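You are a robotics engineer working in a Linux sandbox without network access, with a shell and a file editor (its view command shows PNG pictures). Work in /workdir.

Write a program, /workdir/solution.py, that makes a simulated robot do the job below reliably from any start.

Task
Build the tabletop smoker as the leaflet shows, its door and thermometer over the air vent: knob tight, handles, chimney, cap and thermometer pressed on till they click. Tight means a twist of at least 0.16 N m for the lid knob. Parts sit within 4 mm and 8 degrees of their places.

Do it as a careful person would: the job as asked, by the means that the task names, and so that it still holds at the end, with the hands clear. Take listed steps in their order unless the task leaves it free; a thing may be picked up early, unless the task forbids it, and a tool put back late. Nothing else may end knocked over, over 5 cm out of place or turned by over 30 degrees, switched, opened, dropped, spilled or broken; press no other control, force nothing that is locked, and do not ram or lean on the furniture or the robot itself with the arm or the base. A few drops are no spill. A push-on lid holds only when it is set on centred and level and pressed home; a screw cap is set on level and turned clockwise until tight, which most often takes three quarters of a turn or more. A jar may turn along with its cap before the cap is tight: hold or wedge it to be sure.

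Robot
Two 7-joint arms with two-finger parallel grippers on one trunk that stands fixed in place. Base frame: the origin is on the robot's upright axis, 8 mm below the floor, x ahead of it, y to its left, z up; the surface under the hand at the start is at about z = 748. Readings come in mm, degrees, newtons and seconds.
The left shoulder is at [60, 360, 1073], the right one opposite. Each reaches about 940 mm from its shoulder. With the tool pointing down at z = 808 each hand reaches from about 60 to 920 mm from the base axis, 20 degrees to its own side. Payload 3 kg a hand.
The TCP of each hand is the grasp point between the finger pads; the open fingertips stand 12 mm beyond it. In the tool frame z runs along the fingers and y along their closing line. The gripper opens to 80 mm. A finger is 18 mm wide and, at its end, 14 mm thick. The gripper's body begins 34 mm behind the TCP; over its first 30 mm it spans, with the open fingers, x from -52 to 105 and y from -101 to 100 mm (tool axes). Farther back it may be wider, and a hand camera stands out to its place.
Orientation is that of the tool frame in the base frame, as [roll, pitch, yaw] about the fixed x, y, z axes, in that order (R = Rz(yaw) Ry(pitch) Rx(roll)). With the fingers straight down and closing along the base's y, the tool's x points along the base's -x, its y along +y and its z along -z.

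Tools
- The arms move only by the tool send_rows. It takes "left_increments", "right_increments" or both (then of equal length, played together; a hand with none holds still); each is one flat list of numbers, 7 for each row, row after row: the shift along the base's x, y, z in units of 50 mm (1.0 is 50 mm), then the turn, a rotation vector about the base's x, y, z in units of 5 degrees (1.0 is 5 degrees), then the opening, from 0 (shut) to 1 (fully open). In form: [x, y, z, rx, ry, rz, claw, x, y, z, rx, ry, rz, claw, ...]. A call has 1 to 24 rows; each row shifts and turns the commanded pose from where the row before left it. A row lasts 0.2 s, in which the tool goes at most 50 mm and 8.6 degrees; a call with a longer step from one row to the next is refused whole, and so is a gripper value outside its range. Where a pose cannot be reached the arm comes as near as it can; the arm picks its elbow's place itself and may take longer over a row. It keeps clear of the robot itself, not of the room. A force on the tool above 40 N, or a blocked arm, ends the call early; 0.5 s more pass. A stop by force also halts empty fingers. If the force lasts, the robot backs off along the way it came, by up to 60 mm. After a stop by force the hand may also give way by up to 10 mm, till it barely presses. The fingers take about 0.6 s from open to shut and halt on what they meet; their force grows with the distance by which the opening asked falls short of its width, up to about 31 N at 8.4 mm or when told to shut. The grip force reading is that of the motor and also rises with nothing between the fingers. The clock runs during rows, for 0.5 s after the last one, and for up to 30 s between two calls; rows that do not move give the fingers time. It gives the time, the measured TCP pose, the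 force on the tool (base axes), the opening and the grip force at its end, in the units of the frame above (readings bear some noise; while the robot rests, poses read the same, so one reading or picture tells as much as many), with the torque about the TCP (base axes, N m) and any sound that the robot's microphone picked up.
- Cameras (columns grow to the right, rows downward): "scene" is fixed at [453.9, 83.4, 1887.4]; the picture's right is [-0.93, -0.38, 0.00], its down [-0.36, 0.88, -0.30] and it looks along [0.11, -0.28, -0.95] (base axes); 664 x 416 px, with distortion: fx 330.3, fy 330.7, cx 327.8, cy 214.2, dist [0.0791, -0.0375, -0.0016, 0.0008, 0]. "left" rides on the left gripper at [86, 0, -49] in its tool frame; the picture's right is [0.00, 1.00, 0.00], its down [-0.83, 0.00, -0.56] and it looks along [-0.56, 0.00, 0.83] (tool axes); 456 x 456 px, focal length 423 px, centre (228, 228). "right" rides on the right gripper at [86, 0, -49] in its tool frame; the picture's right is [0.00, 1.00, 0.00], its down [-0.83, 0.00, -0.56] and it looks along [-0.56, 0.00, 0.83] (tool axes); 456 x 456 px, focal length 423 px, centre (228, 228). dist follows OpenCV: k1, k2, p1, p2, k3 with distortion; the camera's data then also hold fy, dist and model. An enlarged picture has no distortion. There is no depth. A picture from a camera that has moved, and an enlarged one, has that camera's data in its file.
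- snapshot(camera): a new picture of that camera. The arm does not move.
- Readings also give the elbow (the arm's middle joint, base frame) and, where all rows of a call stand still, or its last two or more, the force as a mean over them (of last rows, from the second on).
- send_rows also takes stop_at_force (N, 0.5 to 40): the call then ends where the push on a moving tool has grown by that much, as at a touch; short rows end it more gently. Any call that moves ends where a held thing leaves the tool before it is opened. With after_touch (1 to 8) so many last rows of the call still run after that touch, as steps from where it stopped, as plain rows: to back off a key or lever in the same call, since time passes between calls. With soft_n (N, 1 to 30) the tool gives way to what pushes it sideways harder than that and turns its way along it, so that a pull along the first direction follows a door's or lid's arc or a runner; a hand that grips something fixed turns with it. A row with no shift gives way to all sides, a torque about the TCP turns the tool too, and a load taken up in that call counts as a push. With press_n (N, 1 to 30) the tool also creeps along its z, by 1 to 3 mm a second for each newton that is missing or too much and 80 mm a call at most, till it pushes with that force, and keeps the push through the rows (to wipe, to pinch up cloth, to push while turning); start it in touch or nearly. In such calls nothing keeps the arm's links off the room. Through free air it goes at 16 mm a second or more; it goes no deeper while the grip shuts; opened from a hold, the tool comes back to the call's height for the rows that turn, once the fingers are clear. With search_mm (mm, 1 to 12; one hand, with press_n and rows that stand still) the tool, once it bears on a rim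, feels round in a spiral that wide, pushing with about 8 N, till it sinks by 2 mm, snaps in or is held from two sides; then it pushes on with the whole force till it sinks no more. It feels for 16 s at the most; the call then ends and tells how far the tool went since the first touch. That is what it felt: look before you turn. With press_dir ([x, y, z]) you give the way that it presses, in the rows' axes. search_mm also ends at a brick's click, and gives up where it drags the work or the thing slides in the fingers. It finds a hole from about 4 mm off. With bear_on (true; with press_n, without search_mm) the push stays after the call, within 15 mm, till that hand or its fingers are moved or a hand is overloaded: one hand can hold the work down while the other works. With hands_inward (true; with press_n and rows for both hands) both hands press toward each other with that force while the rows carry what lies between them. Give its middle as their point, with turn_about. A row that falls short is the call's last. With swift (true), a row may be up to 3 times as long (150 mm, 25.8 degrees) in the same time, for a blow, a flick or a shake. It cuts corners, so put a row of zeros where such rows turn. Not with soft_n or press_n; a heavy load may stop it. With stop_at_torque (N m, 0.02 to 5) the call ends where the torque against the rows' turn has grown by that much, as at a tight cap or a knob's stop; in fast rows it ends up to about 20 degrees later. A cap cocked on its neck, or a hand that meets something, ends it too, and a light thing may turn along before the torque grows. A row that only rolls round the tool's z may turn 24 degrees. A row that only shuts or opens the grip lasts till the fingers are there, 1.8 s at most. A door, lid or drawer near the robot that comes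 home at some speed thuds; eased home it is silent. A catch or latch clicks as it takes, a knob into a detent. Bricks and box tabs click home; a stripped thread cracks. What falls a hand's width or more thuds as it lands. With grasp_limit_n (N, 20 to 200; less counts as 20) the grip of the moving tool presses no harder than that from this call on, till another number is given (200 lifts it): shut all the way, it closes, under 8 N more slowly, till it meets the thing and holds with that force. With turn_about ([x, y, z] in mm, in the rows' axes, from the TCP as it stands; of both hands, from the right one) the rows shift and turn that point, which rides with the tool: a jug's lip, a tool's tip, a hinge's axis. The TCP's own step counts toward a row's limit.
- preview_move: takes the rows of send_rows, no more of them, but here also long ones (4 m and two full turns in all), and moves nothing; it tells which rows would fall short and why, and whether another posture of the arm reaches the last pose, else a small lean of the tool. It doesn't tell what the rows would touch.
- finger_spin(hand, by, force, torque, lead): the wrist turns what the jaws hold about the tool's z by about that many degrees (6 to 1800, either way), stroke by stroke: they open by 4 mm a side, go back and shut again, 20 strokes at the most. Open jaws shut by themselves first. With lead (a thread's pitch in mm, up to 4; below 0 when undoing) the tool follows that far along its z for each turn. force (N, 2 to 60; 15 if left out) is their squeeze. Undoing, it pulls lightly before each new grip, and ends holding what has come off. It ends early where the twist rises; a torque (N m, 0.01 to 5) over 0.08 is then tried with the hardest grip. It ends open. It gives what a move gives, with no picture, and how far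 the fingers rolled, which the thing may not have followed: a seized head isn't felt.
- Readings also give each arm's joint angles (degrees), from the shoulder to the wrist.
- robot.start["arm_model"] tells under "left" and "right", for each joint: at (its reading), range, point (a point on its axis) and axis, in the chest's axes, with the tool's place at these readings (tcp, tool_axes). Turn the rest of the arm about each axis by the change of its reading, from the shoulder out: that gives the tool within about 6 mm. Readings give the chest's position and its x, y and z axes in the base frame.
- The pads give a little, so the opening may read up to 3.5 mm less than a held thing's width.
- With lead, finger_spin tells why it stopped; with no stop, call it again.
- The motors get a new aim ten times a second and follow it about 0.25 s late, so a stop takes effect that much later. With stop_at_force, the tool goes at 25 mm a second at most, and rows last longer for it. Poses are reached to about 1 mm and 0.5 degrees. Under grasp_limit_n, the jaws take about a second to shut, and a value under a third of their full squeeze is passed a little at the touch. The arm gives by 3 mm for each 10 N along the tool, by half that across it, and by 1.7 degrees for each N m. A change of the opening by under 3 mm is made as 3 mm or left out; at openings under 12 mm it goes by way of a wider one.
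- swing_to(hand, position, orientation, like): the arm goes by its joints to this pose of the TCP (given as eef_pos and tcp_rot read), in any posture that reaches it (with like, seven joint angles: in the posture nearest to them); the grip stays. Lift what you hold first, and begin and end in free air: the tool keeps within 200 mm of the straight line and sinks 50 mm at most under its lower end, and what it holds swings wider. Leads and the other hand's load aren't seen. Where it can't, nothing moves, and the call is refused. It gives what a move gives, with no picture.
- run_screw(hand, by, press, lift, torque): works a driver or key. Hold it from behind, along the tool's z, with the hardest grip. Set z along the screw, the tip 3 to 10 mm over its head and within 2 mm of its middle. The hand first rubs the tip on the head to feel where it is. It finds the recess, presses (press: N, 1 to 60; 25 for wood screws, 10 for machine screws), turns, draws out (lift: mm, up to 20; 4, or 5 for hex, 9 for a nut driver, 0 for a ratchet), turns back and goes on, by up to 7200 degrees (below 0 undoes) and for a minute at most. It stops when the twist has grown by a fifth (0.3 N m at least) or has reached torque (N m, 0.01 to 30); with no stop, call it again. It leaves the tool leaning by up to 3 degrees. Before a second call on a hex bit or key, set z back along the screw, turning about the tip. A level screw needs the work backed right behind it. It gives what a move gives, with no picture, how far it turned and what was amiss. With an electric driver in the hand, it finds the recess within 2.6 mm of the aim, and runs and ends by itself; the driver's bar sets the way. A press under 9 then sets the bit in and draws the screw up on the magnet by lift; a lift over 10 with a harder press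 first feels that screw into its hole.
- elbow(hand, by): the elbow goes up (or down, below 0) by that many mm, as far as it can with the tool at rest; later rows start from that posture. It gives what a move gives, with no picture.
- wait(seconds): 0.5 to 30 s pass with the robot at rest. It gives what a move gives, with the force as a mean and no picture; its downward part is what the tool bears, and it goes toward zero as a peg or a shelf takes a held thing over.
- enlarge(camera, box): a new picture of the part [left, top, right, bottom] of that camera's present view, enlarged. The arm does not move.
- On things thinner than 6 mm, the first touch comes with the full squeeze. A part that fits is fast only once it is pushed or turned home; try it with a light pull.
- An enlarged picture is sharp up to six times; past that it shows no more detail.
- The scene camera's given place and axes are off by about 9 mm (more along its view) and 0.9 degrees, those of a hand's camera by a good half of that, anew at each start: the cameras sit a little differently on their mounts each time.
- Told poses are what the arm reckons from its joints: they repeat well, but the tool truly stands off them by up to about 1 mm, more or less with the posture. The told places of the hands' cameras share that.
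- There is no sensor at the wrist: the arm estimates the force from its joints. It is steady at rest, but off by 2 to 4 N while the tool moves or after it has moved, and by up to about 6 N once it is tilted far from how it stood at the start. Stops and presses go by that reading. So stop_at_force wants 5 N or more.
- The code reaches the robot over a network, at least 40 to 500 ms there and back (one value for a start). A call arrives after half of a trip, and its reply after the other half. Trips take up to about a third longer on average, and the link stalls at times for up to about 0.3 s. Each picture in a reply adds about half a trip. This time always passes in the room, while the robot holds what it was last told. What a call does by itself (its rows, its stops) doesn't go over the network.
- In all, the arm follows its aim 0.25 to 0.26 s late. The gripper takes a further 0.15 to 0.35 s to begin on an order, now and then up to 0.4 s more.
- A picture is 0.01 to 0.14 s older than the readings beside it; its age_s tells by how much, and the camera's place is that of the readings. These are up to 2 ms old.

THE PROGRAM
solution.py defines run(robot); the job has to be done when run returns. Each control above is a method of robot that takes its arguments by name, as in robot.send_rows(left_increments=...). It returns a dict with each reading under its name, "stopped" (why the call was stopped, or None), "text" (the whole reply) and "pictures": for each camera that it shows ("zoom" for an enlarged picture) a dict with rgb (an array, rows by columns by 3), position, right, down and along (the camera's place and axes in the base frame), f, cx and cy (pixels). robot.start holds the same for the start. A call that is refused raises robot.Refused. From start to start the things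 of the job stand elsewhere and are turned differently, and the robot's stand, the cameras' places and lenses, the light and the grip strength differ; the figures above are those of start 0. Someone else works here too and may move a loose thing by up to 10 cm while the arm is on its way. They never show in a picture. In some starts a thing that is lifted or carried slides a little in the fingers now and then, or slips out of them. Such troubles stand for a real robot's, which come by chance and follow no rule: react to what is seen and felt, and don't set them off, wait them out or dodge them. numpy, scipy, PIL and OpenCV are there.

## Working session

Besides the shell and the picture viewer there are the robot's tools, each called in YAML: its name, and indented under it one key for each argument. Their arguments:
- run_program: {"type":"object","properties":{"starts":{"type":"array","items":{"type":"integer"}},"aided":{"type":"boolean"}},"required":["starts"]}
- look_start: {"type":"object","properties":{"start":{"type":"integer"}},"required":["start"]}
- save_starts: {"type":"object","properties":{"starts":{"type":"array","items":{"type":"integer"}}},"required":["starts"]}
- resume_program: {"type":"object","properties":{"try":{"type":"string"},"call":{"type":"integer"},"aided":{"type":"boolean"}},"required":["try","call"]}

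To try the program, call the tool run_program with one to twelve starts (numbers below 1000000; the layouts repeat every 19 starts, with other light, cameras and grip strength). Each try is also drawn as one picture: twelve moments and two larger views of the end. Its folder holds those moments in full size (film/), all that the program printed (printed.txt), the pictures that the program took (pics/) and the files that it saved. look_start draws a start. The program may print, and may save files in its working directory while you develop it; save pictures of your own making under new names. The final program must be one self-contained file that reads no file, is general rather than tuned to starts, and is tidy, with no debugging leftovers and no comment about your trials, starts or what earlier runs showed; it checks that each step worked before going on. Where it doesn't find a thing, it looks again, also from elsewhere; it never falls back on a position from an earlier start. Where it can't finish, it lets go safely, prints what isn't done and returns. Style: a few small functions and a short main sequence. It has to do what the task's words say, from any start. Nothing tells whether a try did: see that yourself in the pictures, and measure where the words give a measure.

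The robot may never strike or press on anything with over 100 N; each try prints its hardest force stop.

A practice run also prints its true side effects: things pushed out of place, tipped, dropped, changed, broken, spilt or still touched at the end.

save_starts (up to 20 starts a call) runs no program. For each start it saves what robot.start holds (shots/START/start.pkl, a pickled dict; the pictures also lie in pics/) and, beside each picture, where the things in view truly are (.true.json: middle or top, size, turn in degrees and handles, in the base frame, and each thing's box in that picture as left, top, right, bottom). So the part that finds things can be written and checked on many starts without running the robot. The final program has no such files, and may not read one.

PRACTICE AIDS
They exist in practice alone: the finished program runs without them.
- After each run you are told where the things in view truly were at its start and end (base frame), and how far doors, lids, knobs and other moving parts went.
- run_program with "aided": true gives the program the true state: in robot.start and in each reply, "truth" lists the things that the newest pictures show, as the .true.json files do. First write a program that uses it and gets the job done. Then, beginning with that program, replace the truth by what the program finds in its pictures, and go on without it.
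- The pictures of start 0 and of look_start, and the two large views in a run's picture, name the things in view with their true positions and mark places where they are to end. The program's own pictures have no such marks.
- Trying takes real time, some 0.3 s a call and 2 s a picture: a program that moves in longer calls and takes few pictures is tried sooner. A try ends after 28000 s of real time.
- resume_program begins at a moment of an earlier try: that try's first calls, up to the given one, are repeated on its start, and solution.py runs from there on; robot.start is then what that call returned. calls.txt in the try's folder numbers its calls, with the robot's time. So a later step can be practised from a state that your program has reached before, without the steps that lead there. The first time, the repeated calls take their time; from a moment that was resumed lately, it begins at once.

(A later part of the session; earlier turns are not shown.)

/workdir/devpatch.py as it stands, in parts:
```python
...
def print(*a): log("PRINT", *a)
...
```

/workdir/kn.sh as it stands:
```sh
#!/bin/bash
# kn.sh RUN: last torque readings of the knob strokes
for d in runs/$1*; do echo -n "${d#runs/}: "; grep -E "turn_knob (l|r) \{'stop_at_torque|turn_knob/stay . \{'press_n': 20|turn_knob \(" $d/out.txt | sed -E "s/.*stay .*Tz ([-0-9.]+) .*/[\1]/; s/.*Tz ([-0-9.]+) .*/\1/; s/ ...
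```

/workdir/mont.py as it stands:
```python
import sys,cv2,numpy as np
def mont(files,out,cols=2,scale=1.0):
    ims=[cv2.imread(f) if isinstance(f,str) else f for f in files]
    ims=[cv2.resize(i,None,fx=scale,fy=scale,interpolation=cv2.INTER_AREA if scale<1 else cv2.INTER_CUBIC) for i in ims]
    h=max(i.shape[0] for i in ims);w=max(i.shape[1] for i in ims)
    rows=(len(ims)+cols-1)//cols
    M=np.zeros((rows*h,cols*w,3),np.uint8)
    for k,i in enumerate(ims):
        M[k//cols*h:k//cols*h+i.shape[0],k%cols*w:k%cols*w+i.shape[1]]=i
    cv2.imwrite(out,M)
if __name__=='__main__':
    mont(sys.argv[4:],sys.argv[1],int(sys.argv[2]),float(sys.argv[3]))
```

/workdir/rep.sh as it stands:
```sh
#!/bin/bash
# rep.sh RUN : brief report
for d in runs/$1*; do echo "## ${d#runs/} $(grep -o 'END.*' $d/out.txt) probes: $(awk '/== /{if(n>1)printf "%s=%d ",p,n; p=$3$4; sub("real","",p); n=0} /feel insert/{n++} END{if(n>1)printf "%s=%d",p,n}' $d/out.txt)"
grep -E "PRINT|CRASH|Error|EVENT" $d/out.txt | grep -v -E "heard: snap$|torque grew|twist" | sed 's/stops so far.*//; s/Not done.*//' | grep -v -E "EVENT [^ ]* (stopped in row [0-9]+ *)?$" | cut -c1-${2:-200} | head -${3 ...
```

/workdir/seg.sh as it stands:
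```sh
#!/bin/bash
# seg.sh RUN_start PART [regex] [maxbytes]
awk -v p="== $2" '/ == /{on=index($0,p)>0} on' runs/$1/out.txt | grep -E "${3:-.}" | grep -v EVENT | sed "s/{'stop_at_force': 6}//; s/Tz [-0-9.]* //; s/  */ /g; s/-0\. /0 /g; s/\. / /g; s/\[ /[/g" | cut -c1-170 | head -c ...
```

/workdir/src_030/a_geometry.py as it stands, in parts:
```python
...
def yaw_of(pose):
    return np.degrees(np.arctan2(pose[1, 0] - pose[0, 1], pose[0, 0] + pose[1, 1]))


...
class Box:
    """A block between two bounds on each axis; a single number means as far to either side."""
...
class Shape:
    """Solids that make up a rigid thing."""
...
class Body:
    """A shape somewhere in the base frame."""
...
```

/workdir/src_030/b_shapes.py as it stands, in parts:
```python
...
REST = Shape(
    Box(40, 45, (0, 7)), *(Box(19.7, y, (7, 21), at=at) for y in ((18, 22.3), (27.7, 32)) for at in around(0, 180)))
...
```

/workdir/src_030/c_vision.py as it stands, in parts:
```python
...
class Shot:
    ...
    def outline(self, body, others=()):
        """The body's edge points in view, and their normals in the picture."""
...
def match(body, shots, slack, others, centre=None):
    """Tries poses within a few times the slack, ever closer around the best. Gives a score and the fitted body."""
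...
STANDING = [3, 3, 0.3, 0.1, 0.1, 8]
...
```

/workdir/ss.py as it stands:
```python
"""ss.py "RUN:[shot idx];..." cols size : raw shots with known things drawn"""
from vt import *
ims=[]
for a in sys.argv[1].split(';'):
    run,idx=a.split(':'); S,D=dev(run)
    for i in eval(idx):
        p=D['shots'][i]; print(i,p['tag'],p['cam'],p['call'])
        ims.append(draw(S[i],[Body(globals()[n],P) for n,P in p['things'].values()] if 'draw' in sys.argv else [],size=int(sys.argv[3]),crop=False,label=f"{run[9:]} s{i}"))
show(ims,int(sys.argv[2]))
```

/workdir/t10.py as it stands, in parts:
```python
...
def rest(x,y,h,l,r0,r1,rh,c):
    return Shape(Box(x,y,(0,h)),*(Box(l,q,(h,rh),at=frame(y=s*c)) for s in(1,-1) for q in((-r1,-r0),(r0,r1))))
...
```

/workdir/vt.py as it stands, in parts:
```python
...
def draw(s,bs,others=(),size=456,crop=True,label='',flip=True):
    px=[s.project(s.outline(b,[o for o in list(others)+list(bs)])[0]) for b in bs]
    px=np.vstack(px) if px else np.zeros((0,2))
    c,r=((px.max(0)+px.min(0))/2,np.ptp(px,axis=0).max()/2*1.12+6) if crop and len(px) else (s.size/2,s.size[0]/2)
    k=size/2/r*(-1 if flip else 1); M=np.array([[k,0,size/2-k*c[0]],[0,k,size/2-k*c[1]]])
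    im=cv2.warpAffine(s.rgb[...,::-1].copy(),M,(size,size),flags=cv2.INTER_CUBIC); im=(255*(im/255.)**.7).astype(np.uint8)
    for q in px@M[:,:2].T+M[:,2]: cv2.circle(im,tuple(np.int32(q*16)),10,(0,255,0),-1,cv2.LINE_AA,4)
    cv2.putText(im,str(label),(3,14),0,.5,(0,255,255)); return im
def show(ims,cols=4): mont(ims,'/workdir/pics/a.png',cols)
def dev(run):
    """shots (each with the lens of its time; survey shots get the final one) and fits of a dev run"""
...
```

run_program:
  starts: [1018,32,2033,38,39,40,43,45]

```text
start 1018: the program ran to its end; ended at 2058 s after 1033 calls; force stops 0; side effects: none; picture: runs/030_start1018/film.png
truly, at the start (base frame, mm): fire bowl middle [617.0, -369.0, 788.0], turned -115.0 degrees; charcoal basket middle [590.0, -147.0, 760.0], turned -105.0 degrees; hickory chunk middle [469.0, -129.0, 757.0], turned 171.0 degrees; smoker barrel middle [806.0, -178.0, 805.0], turned -104.0 degrees; fire door middle [337.0, -503.0, 783.0], turned -115.0 degrees; water pan middle [302.0, -737.0, 771.0], turned -151.0 degrees; cooking grate middle [645.0, 43.0, 752.0], turned -105.0 degrees; smoker lid middle [531.0, -583.0, 774.0], turned -111.0 degrees; side handle middle [539.0, -766.0, 761.0], turned -99.0 degrees; side handle middle [531.0, -815.0, 761.0], turned -99.0 degrees; lid knob middle [243.0, -599.0, 756.0], turned 36.0 degrees; chimney middle [395.0, -384.0, 779.0], turned -115.0 degrees; chimney cap middle [371.0, -435.0, 763.0], turned -115.0 degrees; lid thermometer middle [421.0, -329.0, 775.0], turned -115.0 degrees; parts stand middle [376.0, -424.0, 762.0], turned -115.0 degrees
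truly, at the end (base frame, mm): fire bowl middle [618.0, -369.0, 788.0], turned -115.0 degrees; smoker barrel middle [611.0, -366.0, 893.0], turned -116.0 degrees; fire door middle [529.0, -328.0, 885.0], turned 64.0 degrees; smoker lid middle [617.0, -367.0, 986.0], turned -115.0 degrees; side handle middle [665.0, -266.0, 935.0], turned -114.0 degrees; side handle middle [567.0, -470.0, 935.0], turned -116.0 degrees; lid knob middle [617.0, -367.0, 1024.0], turned 87.0 degrees; chimney middle [658.0, -386.0, 1037.0], turned -86.0 degrees; chimney cap middle [658.0, -386.0, 1071.0], turned -87.0 degrees; lid thermometer middle [576.0, -347.0, 1005.0], turned -102.0 degrees

start 32: the program ran to its end; ended at 2068 s after 1029 calls; force stops 0; side effects: none; picture: runs/030_start32/film.png
truly, at the start (base frame, mm): fire bowl middle [672.0, 293.0, 796.0], turned -45.0 degrees; charcoal basket middle [511.0, 385.0, 768.0], turned -36.0 degrees; hickory chunk middle [426.0, 294.0, 765.0], turned -62.0 degrees; smoker barrel middle [689.0, 535.0, 813.0], turned -56.0 degrees; fire door middle [562.0, -26.0, 791.0], turned -76.0 degrees; water pan middle [744.0, -236.0, 779.0], turned -58.0 degrees; cooking grate middle [378.0, 567.0, 760.0], turned -58.0 degrees; smoker lid middle [756.0, 61.0, 782.0], turned -68.0 degrees; side handle middle [836.0, -61.0, 769.0], turned -38.0 degrees; side handle middle [875.0, -91.0, 769.0], turned -38.0 degrees; lid knob middle [937.0, -131.0, 764.0], turned 115.0 degrees; chimney middle [532.0, 103.0, 787.0], turned -76.0 degrees; chimney cap middle [546.0, 47.0, 771.0], turned -76.0 degrees; lid thermometer middle [518.0, 161.0, 783.0], turned -76.0 degrees; parts stand middle [543.0, 59.0, 770.0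], turned -76.0 degrees
truly, at the end (base frame, mm): fire bowl middle [673.0, 293.0, 796.0], turned -46.0 degrees; smoker barrel middle [668.0, 287.0, 901.0], turned -46.0 degrees; fire door middle [603.0, 223.0, 893.0], turned -46.0 degrees; smoker lid middle [671.0, 290.0, 994.0], turned -44.0 degrees; side handle middle [593.0, 371.0, 943.0], turned -45.0 degrees; side handle middle [751.0, 210.0, 943.0], turned -45.0 degrees; lid knob middle [671.0, 290.0, 1032.0], turned 101.0 degrees; chimney middle [702.0, 323.0, 1045.0], turned -44.0 degrees; chimney cap middle [702.0, 323.0, 1079.0], turned -14.0 degrees; lid thermometer middle [640.0, 257.0, 1013.0], turned -101.0 degrees; skin spout middle [425.0, 788.0, 797.0], turned 100.0 degrees

start 2033: the program ran to its end; ended at 2194 s after 1013 calls; force stops 0; side effects: none; picture: runs/030_start2033/film.png
truly, at the start (base frame, mm): fire bowl middle [670.0, 249.0, 785.0], turned -74.0 degrees; charcoal basket middle [510.0, 400.0, 756.0], turned -84.0 degrees; hickory chunk middle [445.0, 284.0, 753.0], turned -66.0 degrees; smoker barrel middle [755.0, 519.0, 801.0], turned -99.0 degrees; fire door middle [545.0, -19.0, 779.0], turned -74.0 degrees; water pan middle [633.0, -157.0, 767.0], turned -80.0 degrees; cooking grate middle [420.0, 577.0, 748.0], turned -64.0 degrees; smoker lid middle [739.0, 43.0, 770.0], turned -55.0 degrees; side handle middle [879.0, -99.0, 758.0], turned -54.0 degrees; side handle middle [908.0, -139.0, 758.0], turned -54.0 degrees; lid knob middle [814.0, -247.0, 752.0], turned 180.0 degrees; chimney middle [510.0, 108.0, 775.0], turned -74.0 degrees; chimney cap middle [526.0, 53.0, 759.0], turned -74.0 degrees; lid thermometer middle [493.0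, 166.0, 771.0], turned -74.0 degrees; parts stand middle [522.0, 65.0, 758.0], turned -74.0 degrees; handle rest middle [894.0, -119.0, 745.0], turned -54.0 degrees
truly, at the end (base frame, mm): fire bowl middle [671.0, 249.0, 785.0], turned -74.0 degrees; smoker barrel middle [661.0, 248.0, 889.0], turned -74.0 degrees; fire door middle [574.0, 222.0, 881.0], turned -74.0 degrees; smoker lid middle [667.0, 248.0, 982.0], turned -72.0 degrees; side handle middle [698.0, 141.0, 932.0], turned -74.0 degrees; lid knob middle [667.0, 248.0, 1020.0], turned 175.0 degrees; chimney middle [709.0, 262.0, 1033.0], turned -56.0 degrees; chimney cap middle [709.0, 262.0, 1068.0], turned -27.0 degrees; lid thermometer middle [623.0, 234.0, 1001.0], turned -103.0 degrees

start 38: the program ran to its end; ended at 1749 s after 943 calls; force stops 0; side effects: none; picture: runs/030_start38/film.png
truly, at the start (base frame, mm): fire bowl middle [650.0, -298.0, 780.0], turned -119.0 degrees; charcoal basket middle [643.0, -78.0, 752.0], turned -129.0 degrees; hickory chunk middle [516.0, -114.0, 749.0], turned -111.0 degrees; smoker barrel middle [901.0, -166.0, 797.0], turned -144.0 degrees; fire door middle [372.0, -399.0, 775.0], turned -119.0 degrees; water pan middle [337.0, -559.0, 763.0], turned -125.0 degrees; cooking grate middle [705.0, 111.0, 744.0], turned -109.0 degrees; smoker lid middle [553.0, -492.0, 766.0], turned -100.0 degrees; side handle middle [552.0, -691.0, 753.0], turned -99.0 degrees; lid knob middle [402.0, -750.0, 748.0], turned 135.0 degrees; chimney middle [437.0, -284.0, 771.0], turned -119.0 degrees; chimney cap middle [410.0, -334.0, 755.0], turned -119.0 degrees; lid thermometer middle [467.0, -231.0, 767.0], turned -119.0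 degrees; parts stand middle [415.0, -323.0, 754.0], turned -119.0 degrees; handle rest middle [548.0, -716.0, 741.0], turned -99.0 degrees
truly, at the end (base frame, mm): fire bowl middle [650.0, -297.0, 780.0], turned -119.0 degrees; smoker barrel middle [644.0, -294.0, 885.0], turned -119.0 degrees; fire door middle [564.0, -251.0, 877.0], turned -119.0 degrees; cooking grate middle [649.0, -296.0, 944.0], turned 61.0 degrees; smoker lid middle [648.0, -296.0, 978.0], turned -121.0 degrees; side handle middle [703.0, -198.0, 927.0], turned -118.0 degrees; side handle middle [595.0, -396.0, 927.0], turned -120.0 degrees; lid knob middle [648.0, -296.0, 1016.0], turned -180.0 degrees; chimney middle [687.0, -319.0, 1029.0], turned -136.0 degrees; chimney cap middle [687.0, -319.0, 1063.0], turned -123.0 degrees; lid thermometer middle [609.0, -273.0, 997.0], turned -86.0 degrees

start 39: the program ran to its end; ended at 1897 s after 954 calls; force stops 0; side effects: none; picture: runs/030_start39/film.png
truly, at the start (base frame, mm): fire bowl middle [725.0, 56.0, 796.0], turned -79.0 degrees; charcoal basket middle [524.0, 192.0, 767.0], turned -79.0 degrees; hickory chunk middle [523.0, 85.0, 764.0], turned -79.0 degrees; smoker barrel middle [689.0, 309.0, 812.0], turned -79.0 degrees; fire door middle [574.0, -198.0, 790.0], turned -79.0 degrees; water pan middle [648.0, -340.0, 778.0], turned -79.0 degrees; cooking grate middle [534.0, 417.0, 759.0], turned -55.0 degrees; smoker lid middle [783.0, -162.0, 781.0], turned -79.0 degrees; side handle middle [896.0, -315.0, 769.0], turned -104.0 degrees; side handle middle [884.0, -364.0, 769.0], turned -104.0 degrees; lid knob middle [831.0, -423.0, 763.0], turned 33.0 degrees; chimney middle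 [552.0, -68.0, 786.0], turned -79.0 degrees; chimney cap middle [562.0, -124.0, 770.0], turned -79.0 degrees; lid thermometer middle [541.0, -8.0, 782.0], turned -79.0 degrees; parts stand middle [560.0, -112.0, 769.0], turned -79.0 degrees; skin spout middle [598.0, 615.0, 796.0], turned 89.0 degrees
truly, at the end (base frame, mm): fire bowl middle [726.0, 56.0, 796.0], turned -80.0 degrees; smoker barrel middle [719.0, 54.0, 900.0], turned -78.0 degrees; fire door middle [630.0, 35.0, 892.0], turned -78.0 degrees; smoker lid middle [724.0, 54.0, 993.0], turned -79.0 degrees; side handle middle [701.0, 165.0, 943.0], turned -79.0 degrees; side handle middle [748.0, -56.0, 943.0], turned -78.0 degrees; lid knob middle [724.0, 54.0, 1031.0], turned 59.0 degrees; chimney middle [768.0, 63.0, 1044.0], turned -93.0 degrees; chimney cap middle [768.0, 63.0, 1079.0], turned -96.0 degrees; lid thermometer middle [679.0, 45.0, 1012.0], turned -48.0 degrees; hopper middle [452.0, 605.0, 783.0], turned -79.0 degrees

start 40: the program ran to its end; ended at 1862 s after 908 calls; force stops 0; side effects: none; picture: runs/030_start40/film.png
truly, at the start (base frame, mm): fire bowl middle [739.0, 35.0, 795.0], turned -62.0 degrees; charcoal basket middle [519.0, 130.0, 767.0], turned -83.0 degrees; hickory chunk middle [487.0, -3.0, 764.0], turned -160.0 degrees; smoker barrel middle [679.0, 259.0, 812.0], turned -78.0 degrees; fire door middle [577.0, -250.0, 790.0], turned -78.0 degrees; water pan middle [661.0, -397.0, 778.0], turned -77.0 degrees; cooking grate middle [497.0, 354.0, 759.0], turned -68.0 degrees; smoker lid middle [792.0, -196.0, 781.0], turned -53.0 degrees; side handle middle [898.0, -354.0, 768.0], turned -106.0 degrees; side handle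 middle [885.0, -402.0, 768.0], turned -106.0 degrees; lid knob middle [949.0, -452.0, 763.0], turned 66.0 degrees; chimney middle [551.0, -120.0, 786.0], turned -78.0 degrees; chimney cap middle [563.0, -176.0, 770.0], turned -78.0 degrees; lid thermometer middle [539.0, -61.0, 782.0], turned -78.0 degrees; parts stand middle [560.0, -164.0, 769.0], turned -78.0 degrees; hopper middle [435.0, 550.0, 783.0], turned -78.0 degrees
truly, at the end (base frame, mm): fire bowl middle [740.0, 35.0, 795.0], turned -62.0 degrees; smoker barrel middle [731.0, 31.0, 900.0], turned -62.0 degrees; fire door middle [651.0, -12.0, 892.0], turned -62.0 degrees; smoker lid middle [737.0, 34.0, 993.0], turned -61.0 degrees; side handle middle [683.0, 134.0, 942.0], turned -61.0 degrees; side handle middle [789.0, -66.0, 942.0], turned -61.0 degrees; lid knob middle [737.0, 34.0, 1031.0], turned 31.0 degrees; chimney middle [776.0, 56.0, 1044.0], turned -47.0 degrees; chimney cap middle [776.0, 56.0, 1078.0], turned -14.0 degrees; lid thermometer middle [696.0, 12.0, 1012.0], turned -107.0 degrees; hopper middle [435.0, 550.0, 783.0], turned -78.0 degrees; cone screen middle [555.0, 681.0, 796.0], turned 75.0 degrees; skin spout middle [580.0, 563.0, 796.0], turned 90.0 degrees

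start 43: the program ran to its end; ended at 1629 s after 840 calls; force stops 0; side effects: none; picture: runs/030_start43/film.png
truly, at the start (base frame, mm): fire bowl middle [725.0, 119.0, 784.0], turned -67.0 degrees; charcoal basket middle [499.0, 232.0, 755.0], turned -75.0 degrees; hickory chunk middle [494.0, 47.0, 752.0], turned 154.0 degrees; smoker barrel middle [656.0, 361.0, 800.0], turned -75.0 degrees; fire door middle [597.0, -183.0, 778.0], turned -78.0 degrees; water pan middle [715.0, -393.0, 766.0], turned 87.0 degrees; cooking grate middle [469.0, 446.0, 747.0], turned -65.0 degrees; smoker lid middle [783.0, -102.0, 769.0], turned -75.0 degrees; side handle middle [912.0, -258.0, 756.0], turned -81.0 degrees; side handle middle [920.0, -307.0, 756.0], turned -81.0 degrees; lid knob middle [767.0, -229.0, 751.0], turned -50.0 degrees; chimney middle [571.0, -53.0, 774.0], turned -78.0 degrees; chimney cap middle [583.0, -109.0, 758.0], turned -78.0 degrees; lid thermometer middle [559.0, 6.0, 770.0], turned -78.0 degrees; parts stand middle [580.0, -97.0, 757.0], turned -78.0 degrees; hopper middle [397.0, 639.0, 771.0], turned -75.0 degrees
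truly, at the end (base frame, mm): fire bowl middle [726.0, 119.0, 784.0], turned -67.0 degrees; smoker barrel middle [718.0, 115.0, 888.0], turned -65.0 degrees; fire door middle [635.0, 77.0, 880.0], turned -65.0 degrees; smoker lid middle [723.0, 117.0, 981.0], turned -64.0 degrees; side handle middle [676.0, 220.0, 931.0], turned -66.0 degrees; side handle middle [770.0, 15.0, 931.0], turned -66.0 degrees; lid knob middle [723.0, 117.0, 1019.0], turned -67.0 degrees; chimney middle [764.0, 136.0, 1032.0], turned -65.0 degrees; chimney cap middle [764.0, 136.0, 1066.0], turned -33.0 degrees; lid thermometer middle [682.0, 97.0, 1000.0], turned -125.0 degrees; hopper middle [397.0, 639.0, 771.0], turned -75.0 degrees; skin spout middle [542.0, 659.0, 784.0], turned 93.0 degrees

start 45: the program ran to its end; ended at 2119 s after 1061 calls; force stops 0; side effects: none; picture: runs/030_start45/film.png
truly, at the start (base frame, mm): fire bowl middle [747.0, -75.0, 794.0], turned -79.0 degrees; charcoal basket middle [551.0, 7.0, 765.0], turned -53.0 degrees; hickory chunk middle [518.0, -89.0, 762.0], turned -139.0 degrees; smoker barrel middle [847.0, 209.0, 810.0], turned -54.0 degrees; fire door middle [598.0, -331.0, 788.0], turned -79.0 degrees; water pan middle [778.0, -607.0, 776.0], turned -48.0 degrees; cooking grate middle [529.0, 274.0, 757.0], turned -69.0 degrees; smoker lid middle [812.0, -300.0, 779.0], turned -67.0 degrees; side handle middle [910.0, -408.0, 767.0], turned -69.0 degrees; side handle middle [927.0, -455.0, 767.0], turned -69.0 degrees; lid knob middle [675.0, -409.0, 761.0], turned 37.0 degrees; chimney middle [575.0, -200.0, 784.0], turned -79.0 degrees; chimney cap middle [586.0, -256.0, 768.0], turned -79.0 degrees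; lid thermometer middle [564.0, -141.0, 780.0], turned -79.0 degrees; parts stand middle [583.0, -245.0, 767.0], turned -79.0 degrees
truly, at the end (base frame, mm): fire bowl middle [747.0, -75.0, 794.0], turned -79.0 degrees; smoker barrel middle [738.0, -75.0, 898.0], turned -79.0 degrees; fire door middle [649.0, -93.0, 891.0], turned -79.0 degrees; smoker lid middle [743.0, -73.0, 991.0], turned -77.0 degrees; side handle middle [722.0, 37.0, 941.0], turned -78.0 degrees; side handle middle [766.0, -185.0, 941.0], turned -79.0 degrees; lid knob middle [743.0, -73.0, 1030.0], turned 62.0 degrees; chimney middle [787.0, -63.0, 1043.0], turned -93.0 degrees; chimney cap middle [787.0, -63.0, 1077.0], turned -106.0 degrees; lid thermometer middle [698.0, -84.0, 1011.0], turned -65.0 degrees; hopper middle [470.0, 472.0, 781.0], turned -79.0 degrees; pulp bowl middle [433.0, 638.0, 769.0], turned -79.0 degrees
```

```bash
cd /workdir; sed -i "s/sed 's\/stops so far/sed 's\/the [a-z]* hand was stopped.*left the tool.*\/SLIP\/; s\/stops so far/; s/torque grew|twist/torque grew|twist|EVENT.*left the tool/" rep.sh; ./rep.sh 030 150 10 | head -c 5000; ./kn.sh 030 110; grep -h "turn_in_place.*let_go\|hand_at/let_go/jaws" runs/030*/out.txt | wc -l
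```

```text
## 030_start1018 END real 4074 cpu 312 rss 502 probes: lid=3 
959|510 PRINT lid: the lid does not sit right
2052|1031 PRINT The smoker is built.
## 030_start2033 END real 4054 cpu 335 rss 574 probes: lefthandle=2 
275|121 PRINT chunk: the chunk is not where it was expected
811|380 PRINT left handle: the left handle had to be set down for another grasp
2187|1011 PRINT The smoker is built.
## 030_start32 END real 3687 cpu 407 rss 565 probes: 
777|401 PRINT pan: the pan had to be set down for another grasp
1269|638 PRINT knob: the knob had to be set down for another grasp
2062|1027 PRINT The smoker is built.
## 030_start38 END real 3366 cpu 279 rss 487 probes: 
795|440 PRINT grate: SLIP
1743|941 PRINT The smoker is built.
## 030_start39 END real 3754 cpu 269 rss 499 probes: lid=2 
658|334 EVENT travel/move/follow heard: thud
992|515 PRINT lid: the lid does not sit right
1890|952 PRINT The smoker is built.
## 030_start40 END real 3444 cpu 269 rss 488 probes: 
726|370 PRINT pan: the pan is not where it was expected
1855|906 PRINT The smoker is built.
## 030_start43 END real 3171 cpu 251 rss 430 probes: 
1622|838 PRINT The smoker is built.
## 030_start45 END real 3817 cpu 337 rss 576 probes: 
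336|167 PRINT barrel: the barrel is not where it was expected
1065|546 PRINT lid: SLIP
1876|944 PRINT thermometer: SLIP
2114|1060 PRINT The smoker is built.
030_start1018: -.09 -.12 =280F | [-.05] -.03 -.16 -.23 -.26 -.02 =280F | [.02] -.08 =34T | [.0] -.02 =15T | [.0] -.04 =15T | 
030_start2033:  .42 .4 .32 .38 .38 =280F | [.29] .23 .28 .4 .13 .3 =280F | [.35] .35 =29T | [.08] .42 =8T | [.32] .37 =14T | 
030_start32: 1 .09 .15 .08 .13 =280F | [.06] .04 .08 .1 .06 -.01 =280F | [.05] .08 =45T | [.19] .12 =22T | [.09] .13 =2T | 
030_start38:  =280F | [-.11] .08 =21T | [.05] .05 .01 .11 .02 .11 =280F | [.22] .01 =43T | [.14] .12 =18T | [.01] .0 =2T | 
030_start39:  .06 .03 .07 .17 =280F | [.03] .05 .17 .04 .09 -.02 =280F | [.08] .11 =49T | [-.04] -.03 =1T | [.0] .2 =11T | 
030_start40: -.08 .03 -.04 =280F | [.09] -.04 .08 .03 -.06 -.11 =280F | [.0] .07 =37T | [.14] .18 =10T | [-.02] -.08 =5T | 
030_start43:  .06 .06 .04 -.02 .1 =280F | [.04] .16 .05 .09 .05 .1 =280F | [.13] .0 =33T | [.05] .14 =4T | [.05] .18 =4T | 
030_start45: | [.02] -.09 .02 -.09 -.07 -.05 =280F | [-.13] .03 =30T | [.22] .04 =27T | [-.2] -.14 =4T | [-.07] -.12 =9T | 
0
```

View /workdir/runs/030_start2033/film.png

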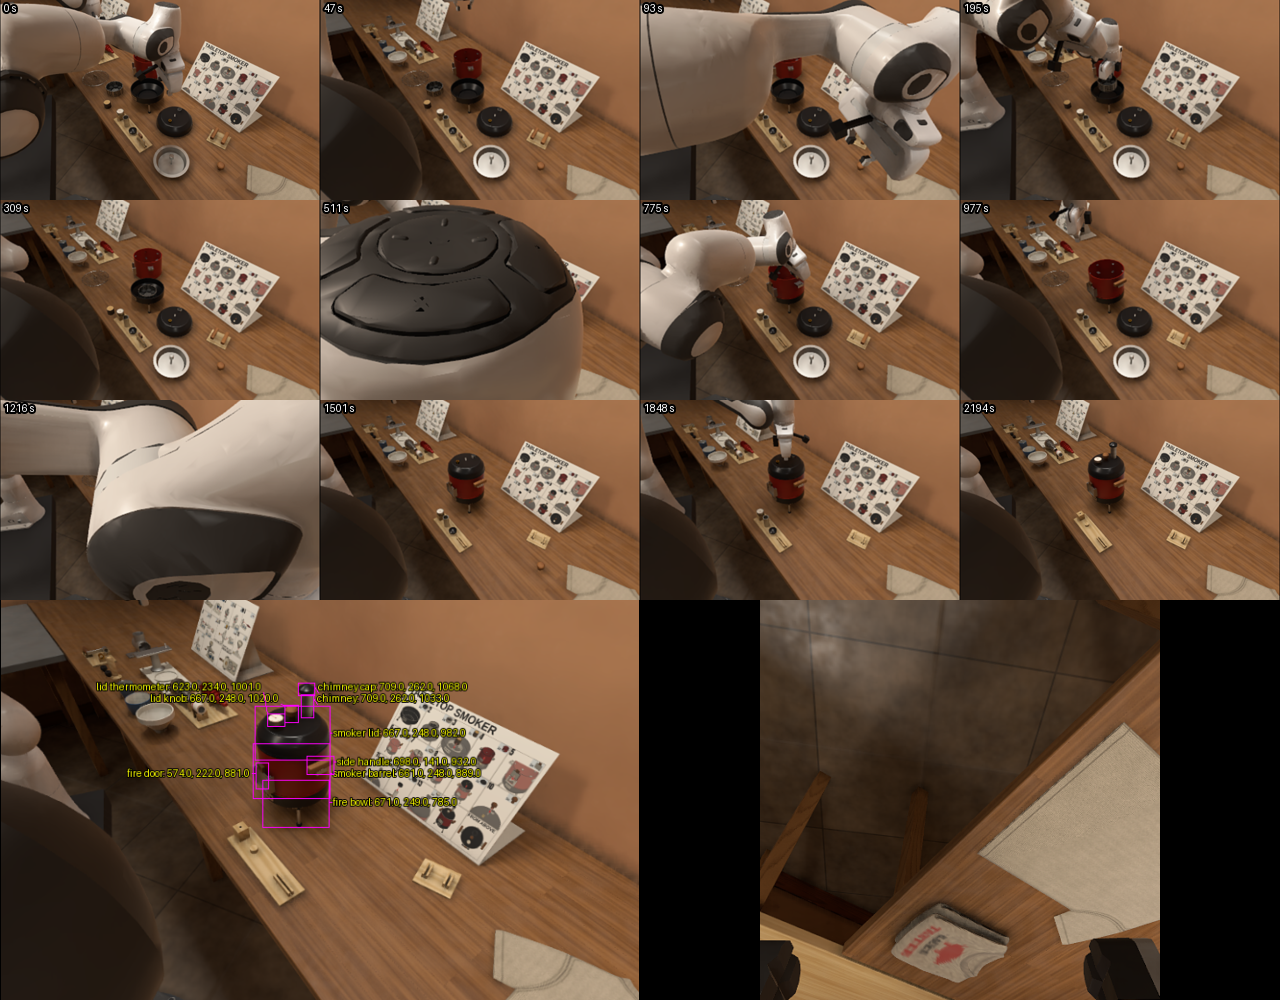

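```bash
cd /workdir && ./seg.sh 030_start1018 lid "fit#|feel ins|HOLD|ANCHOR|choose|IN |PRINT|FOUND|is_seated" 3300; echo; ./seg.sh 030_start39 lid "fit#|feel ins|HOLD|ANCHOR|choose|IN |PRINT|FOUND|is_seated" 3000; echo; awk -F'|' '$1>=640 && $1<=690' runs/030_start39/out.txt | grep -v "^[0-9|]*    \." | sed 's/  */ /g' | cut -c1-170 | head -14
```

```text
878|463 is_seated False [12.2 -230.9 -211.1 -0.1 0.1 3.9]
878|463 choose_grasp right grip 5 tilt 0 lean 0/0 final True seated True j3 -19.7
884|466 fit#58 locate BARREL [76] by [-0.1 0.3 0.1 0 0 0.1] at [616.5 -366.1 826.3 -24.7] score [0.34]
891|469 fit#59 locate LID [77] by [-0.7 -1.4 0.1 0 -0.1 0.2] at [530.5 -582.6 739.1 -20.6] score [0.38]
902|476 fit#60 locate LID [77, 78] by [0 -0.1 0.1 0 0.1 -0.2] at [530.5 -582.7 739.2 -20.8] score [0.38, 0.32]
931|493 fit#61 host BARREL [76, 79, 81] by [-0.1 0 -0.1 0 0 0 ] at [616.5 -366.1 826.3 -24.7] score [0.35, 0.0, 0.26]
931|493 fit#62 held LID [79, 80] by [0.2 1.3 -0.5 0 0.1 0.9] at [616.9 -363.5 970.1 -23.9] score [0.18, 0.23]
931|493 ANCHOR [-0.8 0.5 -0.1] angle -120
931|493 line_up HOLD lid [-0.4 1.3 -0.5 -0.1 0.1 0.9]
942|501 feel insert off [0.5 -0.6 2.4]
942|501 insert IN lid [0.6 -0.1 0.4 0.1 0.1 -0.4]
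957|508 fit#63 locate LID [82] by [0.1 -0.7 1.4 0 0.1 7.9] at [616.4 -366.9 951.6 -16.8] score [0.4]
959|510 fit#64 locate BARREL [83] by [0.4 -1.8 -0.1 0 0 -0.4] at [616.8 -368 826.2 -25.1] score [0.36]
959|510 fit#65 locate LID [82] by [-0.7 1.8 0.4 0.1 0.2 0.5] at [616 -366.8 952 -16.7] score [0.39]
959|510 is_seated False [-1 0.8 1.8 0 0.3 8.4]
959|510 PRINT lid: the lid does not sit right
1084|576 review FOUND lid [617.1 -367 985.9] tilt 0
1084|576 is_seated False [0.2 1.1 0.8 -0.1 -0.2 8.2]
1084|576 choose_grasp right grip 4 tilt 0 lean 0/0 final True seated True j3 0.5
1124|581 fit#66 locate BARREL [104] by [0.3 0.4 0 0 -0.2 0 ] at [617.1 -367.6 826.1 -25.1] score [0.35]
1131|584 fit#67 locate LID [105] by [0.2 -0.4 0.3 0 0.1 0.3] at [617.5 -367.5 951.2 -16.6] score [0.4]
1140|589 fit#68 locate LID [105, 106] by [-0.3 0.1 -0.4 0 0.1 -0.1] at [617.2 -367.3 950.9 -16.7] score [0.39, 0.33]
1164|606 fit#69 host BARREL [104, 107, 109] by [0.1 0 0 0 -0.1 0 ] at [617.2 -367.6 826.1 -25 ] score [0.34, 0.0, 0.25]
1164|606 fit#70 held LID [107, 108] by [0 0.2 -0.7 -0.3 0 -0.4] at [616.2 -367.6 969.2 -25.5] score [0.19, 0.23]
1164|606 ANCHOR [-0.7 0.8 -0.7] angle -105
1164|606 line_up HOLD lid [-0.1 0.2 -0.7 -0.3 -0.1 -0.4]
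1173|612 feel insert off [0.3 0.4 5.8]
1179|619 fit#71 locate BARREL [110, 112] by [0.5 -0.9 0.1 0.1 0.2 0 ] at [617.7 -368.5 826.3 -25.1] score [0.0, 0.27]
1179|619 fit#72 host BARREL [110, 110, 112] by [0.5 -0.9 0.1 0.1 0.2 0 ] at [617.7 -368.5 826.3 -25.1] score [0.0, 0.0, 0.28]
1179|619 fit#73 held LID [110, 111] by [-0.2 0.2 -3.4 0.4 0.1 -0.7] at [616.3 -367.3 966.9 -25.7] score [0.21, 0.2]
1179|619 ANCHOR [0 -0.1 -0.1] angle -105
1179|619 line_up HOLD lid [-0.4 0.2 -4.1 0 0.1 -1.1]
1190|627 feel insert off [-0.1 0.3 2.3]
1190|627 insert IN lid [1.5 0.8 0.3 0 -0.4 0.2]
1205|634 fit#74 locate LID [113] by [0.5 0.4 1.2 0 0.1 0.2] at [617.6 -368.3 951.5 -24.9] score [0.39]
1207|636 fit#75 locate BARREL [114] by [-0.6 0.6 -0.1 0.1 0.1 0 ] at [617.1 -367.9 826.2 -25.1] score [0.36]
1207|636 fit#76 locate LID [113] by [-0.3 -0.5 0.7 -0.1 0.3 0.1] at [617.1 -368.3 952 -24.7] score [0.38]
1207|636 is_seated True [0.2 0 1.8 -0.2 0.3 0.3]

904|465 is_seated False [14.6 -225.7 -211.3 0 -0.2 -1.4]
904|465 choose_grasp right grip 4 tilt 12 lean 12/12 final True seated True j3 -6.0
920|470 fit#58 locate BARREL [76] by [0.5 -0.2 1.2 0 -0.1 0.1] at [723.4 55.6 834.5 11.6] score [0.36]
927|473 fit#59 locate LID [77] by [0.6 0.9 1.1 0 0.1 0.5] at [783.1 -161.5 746.9 10.7] score [0.35]
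938|480 fit#60 locate LID [77, 78] by [-0.1 -0.5 -0.2 -0.2 0.1 -0.5] at [782.9 -162 746.7 10.2] score [0.35, 0.33]
966|499 fit#61 host BARREL [76, 79, 81] by [-0.1 -0.1 -0.1 0 0 0 ] at [723.3 55.4 834.4 11.6] score [0.34, 0.0, 0.28]
966|499 fit#62 held LID [79, 80] by [-0.5 -0.2 0 -0.3 -0.1 0.1] at [722.5 55.2 978.7 11.6] score [0.17, 0.27]
966|499 ANCHOR [0 0.4 0.4] angle -105
966|499 line_up HOLD lid [-0.5 -0.1 0 -0.4 0 0.1]
977|507 feel insert off [-0.3 0.2 2.5]
977|507 insert IN lid [-0.1 0.6 0.5 0.2 -0.2 0.4]
990|513 fit#63 locate LID [82] by [0.4 -0.2 0.4 0 -0.1 -6 ] at [723.6 55.2 958.8 5.6] score [0.37]
992|515 fit#64 locate BARREL [83] by [0.3 -0.1 -0.1 0 0 0.5] at [723.6 55.3 834.4 12.1] score [0.33]
992|515 fit#65 locate LID [82] by [-1.9 -0.2 1.3 0 0.5 -0.4] at [721.9 54.9 960 5.7] score [0.39]
992|515 is_seated False [-1.5 -0.1 1.6 0.1 0.4 -6.4]
992|515 PRINT lid: the lid does not sit right
1114|580 review FOUND lid [722.9 55.1 993.8] tilt 1
1114|580 is_seated False [-0.4 -0.4 0.5 -0.6 0 -6.2]
1114|580 choose_grasp left grip 7 tilt 0 lean 1/0 final True seated True j3 17.4
1142|584 fit#66 locate BARREL [104] by [0.2 -0.7 -0.4 0 -0.1 -0.2] at [723.8 54.6 833.9 12 ] score [0.34]
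1148|587 fit#67 locate LID [105] by [0.1 0.3 0 0.1 0.1 0.5] at [723.1 55.1 958.8 6.4] score [0.38]
1157|594 fit#68 locate LID [105, 106] by [0.2 0.4 0 0.1 0.1 -0.4] at [723.3 55.4 958.8 6 ] score [0.38, 0.32]
1180|610 fit#69 host BARREL [104, 107, 109] by [0 0.1 -0.1 0 0 0 ] at [723.8 54.7 833.8 12 ] score [0.31, 0.0, 0.28]
1180|610 fit#70 held LID [107, 108] by [0.8 0.7 -1.3 0.4 -0.7 -0.8] at [723.8 55.1 976.9 10.8] score [0.22, 0.28]
1180|610 ANCHOR [-0.7 -0.3 -1.2] angle 105
1180|610 line_up HOLD lid [0.9 0.5 -1.3 0.3 -0.7 -0.8]
1190|618 feel insert off [0.1 0 1.9]
1190|618 insert IN lid [0.4 -0.5 -0.1 -0.3 -0.2 0 ]
1204|624 fit#71 locate LID [110] by [-0.3 -0.6 1 0 0.1 0.4] at [723.1 54.2 958.8 12.4] score [0.41]
1206|626 fit#72 locate BARREL [111] by [0.5 0.2 -0.2 0 0 0 ] at [724.3 54.9 833.6 12.1] score [0.32]
1206|626 fit#73 locate LID [110] by [-0.9 -0.2 0.6 0.1 0.5 -0.2] at [722.6 54.2 959.3 12.3] score [0.41]
1206|626 is_seated True [-1.3 -0.5 1.6 0.2 0.5 0.2]

642|326 fit#39 locate HANDLE [55, 56] by [ 0.8 2.4 0.6 6. -1.7 -0.5] at [ 884.7 -361.5 753.8 -14. ] score [0.36, 0.27]
646|328 feel reach off [-0.4 -0.3 -0.2]
653|333 take w 15.3
658|334 EVENT travel/move/follow heard: thud
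667|337 feel reach off [ 0.2 0.2 -0.6]
674|346 fit#40 host BARREL [54, 57, 59] by [-0.2 -0.1 0.2 -0.1 -0. -0.1] at [722.6 53.9 835.1 11.4] score [0.4, 0.4, 0.35]
674|346 fit#41 held HANDLE [57, 58] by [ 0.2 -0.9 2.2 0.4 -0.7 -1.3] at [744.9 -56.9 980.8 10.4] score [0.16, 0.36]
674|346 ANCHOR [0.5 0.4 1.9] angle -90
674|346 line_up HOLD right handle [-0. -0.9 2.2 0.2 -0.8 -1.3]
680|350 feel reach off [ 0. -0.3 -0.2]
682|351 feel insert off [ 0.4 -0.4 3.5]
682|351 insert IN right handle [ 0.6 -0.5 1.7 -0.1 -0.5 0. ]
```

```bash
cd /workdir && export OMP_NUM_THREADS=1 OPENBLAS_NUM_THREADS=1; awk -F'|' '$1>=625 && $1<=660' runs/030_start39/out.txt | sed 's/  */ /g' | cut -c1-170 | head -14; echo; grep -h "thud" runs/02[0-9]*/out.txt runs/03*/out.txt | grep EVENT | grep -v "left the tool" | cut -c1-80 | head -20; grep -h "locate HANDLE \[[0-9]*, " runs/02[569]*/out.txt runs/03*/out.txt | sed -E 's/.*by \[([^]]*)\].*/\1/' | awk '{t=sqrt($4*$4+$5*$5); printf "%.1f ", t}'; python3 ss.py "030_start39:[55,56,100,101]" 4 380 draw
```

```text
630|319 fit#38 locate HANDLE [55] by [-0.4 -0. -0.1 -0. 0. 0.5] at [ 883.9 -363.9 753.2 -13.5] score [0.33]
639|321 . reach/feel/follow r {'stop_at_force': 6} [ 851.2 -355.3 819.2] F [-0.4 1.8 0.8] Tz -0.01 w 27.8
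639|321 feel reach off [ 0.3 0.6 -1.3]
642|326 fit#39 locate HANDLE [55, 56] by [ 0.8 2.4 0.6 6. -1.7 -0.5] at [ 884.7 -361.5 753.8 -14. ] score [0.36, 0.27]
646|328 . reach/feel/follow r {'stop_at_force': 6} [ 853.9 -357.8 785.7] F [0.6 1.1 0. ] Tz 0.1 w 27.8
646|328 feel reach off [-0.4 -0.3 -0.2]
651|332 . take/jaws/stay r {} [ 853.8 -358.3 785.9] F [ 0. 1.4 -0.1] Tz -0.11 w 15.3
653|333 take w 15.3
658|334 EVENT travel/move/follow heard: thud
658|334 . travel/move/follow r {} [ 761.1 -127.8 1037.2] F [-0.4 1.6 0.3] Tz -0.24 w 15.3 heard: thud

414|217 EVENT let_go/jaws/stay heard: thud
171|73 EVENT let_go/jaws/stay heard: thud
172|74 EVENT let_go/move/follow heard: thud
474|211 EVENT let_go/jaws/stay heard: thud
483|253 EVENT let_go/move/follow heard: thud
250|108 EVENT let_go/jaws/stay heard: thud
268|109 EVENT let_go/jaws/stay heard: thud
537|235 EVENT let_go/move/follow heard: thud, thud
4145|2014 EVENT let_go/jaws/stay heard: thud
3916|2301 EVENT let_go/jaws/stay heard: thud
3918|2302 EVENT let_go/move/follow heard: crash, thud, thud
1011|517 EVENT let_go/jaws/stay heard: thud
658|334 EVENT travel/move/follow heard: thud
1.6 0.6 1.9 1.6 2.4 1.5 1.1 3.6 4.7 5.3 0.4 1.4 4.2 0.9 4.7 5.2 4.2 4.1 4.4 1.6 2.3 3.0 2.1 0.4 0.8 0.4 4.2 0.4 2.1 1.8 2.9 0.9 1.1 5.5 5.2 2.1 0.2 4.6 2.4 0.9 0.6 3.6 5.5 5.0 2.2 3.2 0.2 0.4 2.3 0.6 3.9 4.3 4.4 6.2 4.5 0.5 5.3 6.0 3.5 0.4 55 right handle:holding/take/inspect right 319
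56 right handle:__enter__/holding/take right 326
100 lid:install/review/overview left 571
101 lid:install/review/overview left 574
```

View /workdir/pics/a.png

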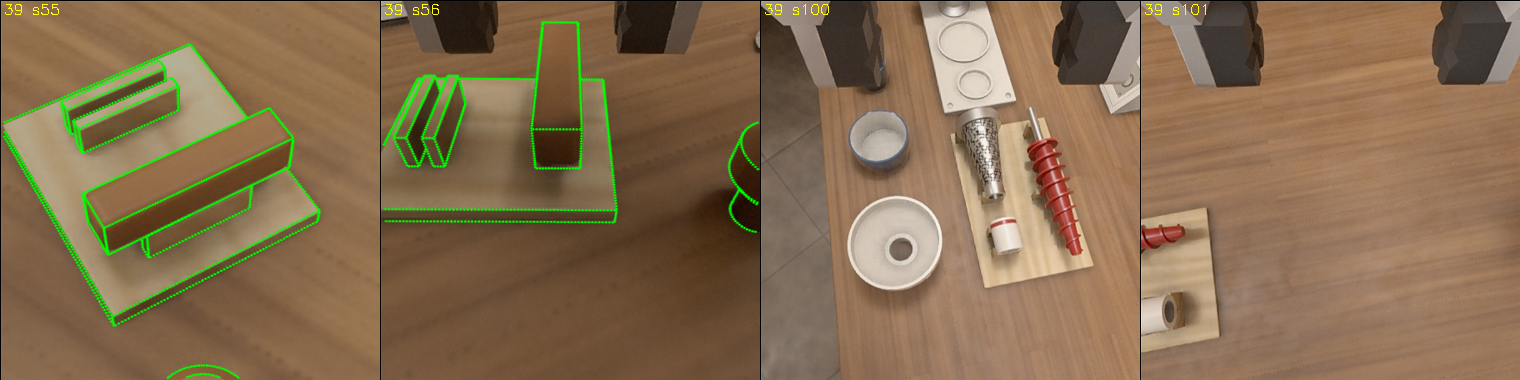

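```bash
cd /workdir && export OMP_NUM_THREADS=1 OPENBLAS_NUM_THREADS=1; cat > t12.py <<'E'
from vt import *
S,D=dev('030_start39'); rest=Body(REST,D['shots'][56]['things']['rest'][1]); ims=[]
for i in range(57,120):
    if len(S[i].outline(rest)[0])>80 and len(ims)<4:
        big=Body(Shape(*REST.solids,Box(80,80,(0,.1),drawn=False)),rest.pose)
        m,f=match(rest,[S[i]],STANDING,[]); print(i,round(m,2),(f.pose-rest.pose)[:3,3],round(yaw_of(f.pose)-yaw_of(rest.pose)))
        ims.append(draw(S[i],[rest],size=380,crop=False,label=i))
show(ims)
E
python3 t12.py
```

```text
58 0.21 [-2.44 -0.44  0.02] -1
59 0.22 [-4.    1.85 -0.04] -1
64 0.05 [-1.11 -1.61  0.01] -5
65 0.07 [ 0.9  -4.69  0.21] -11
```

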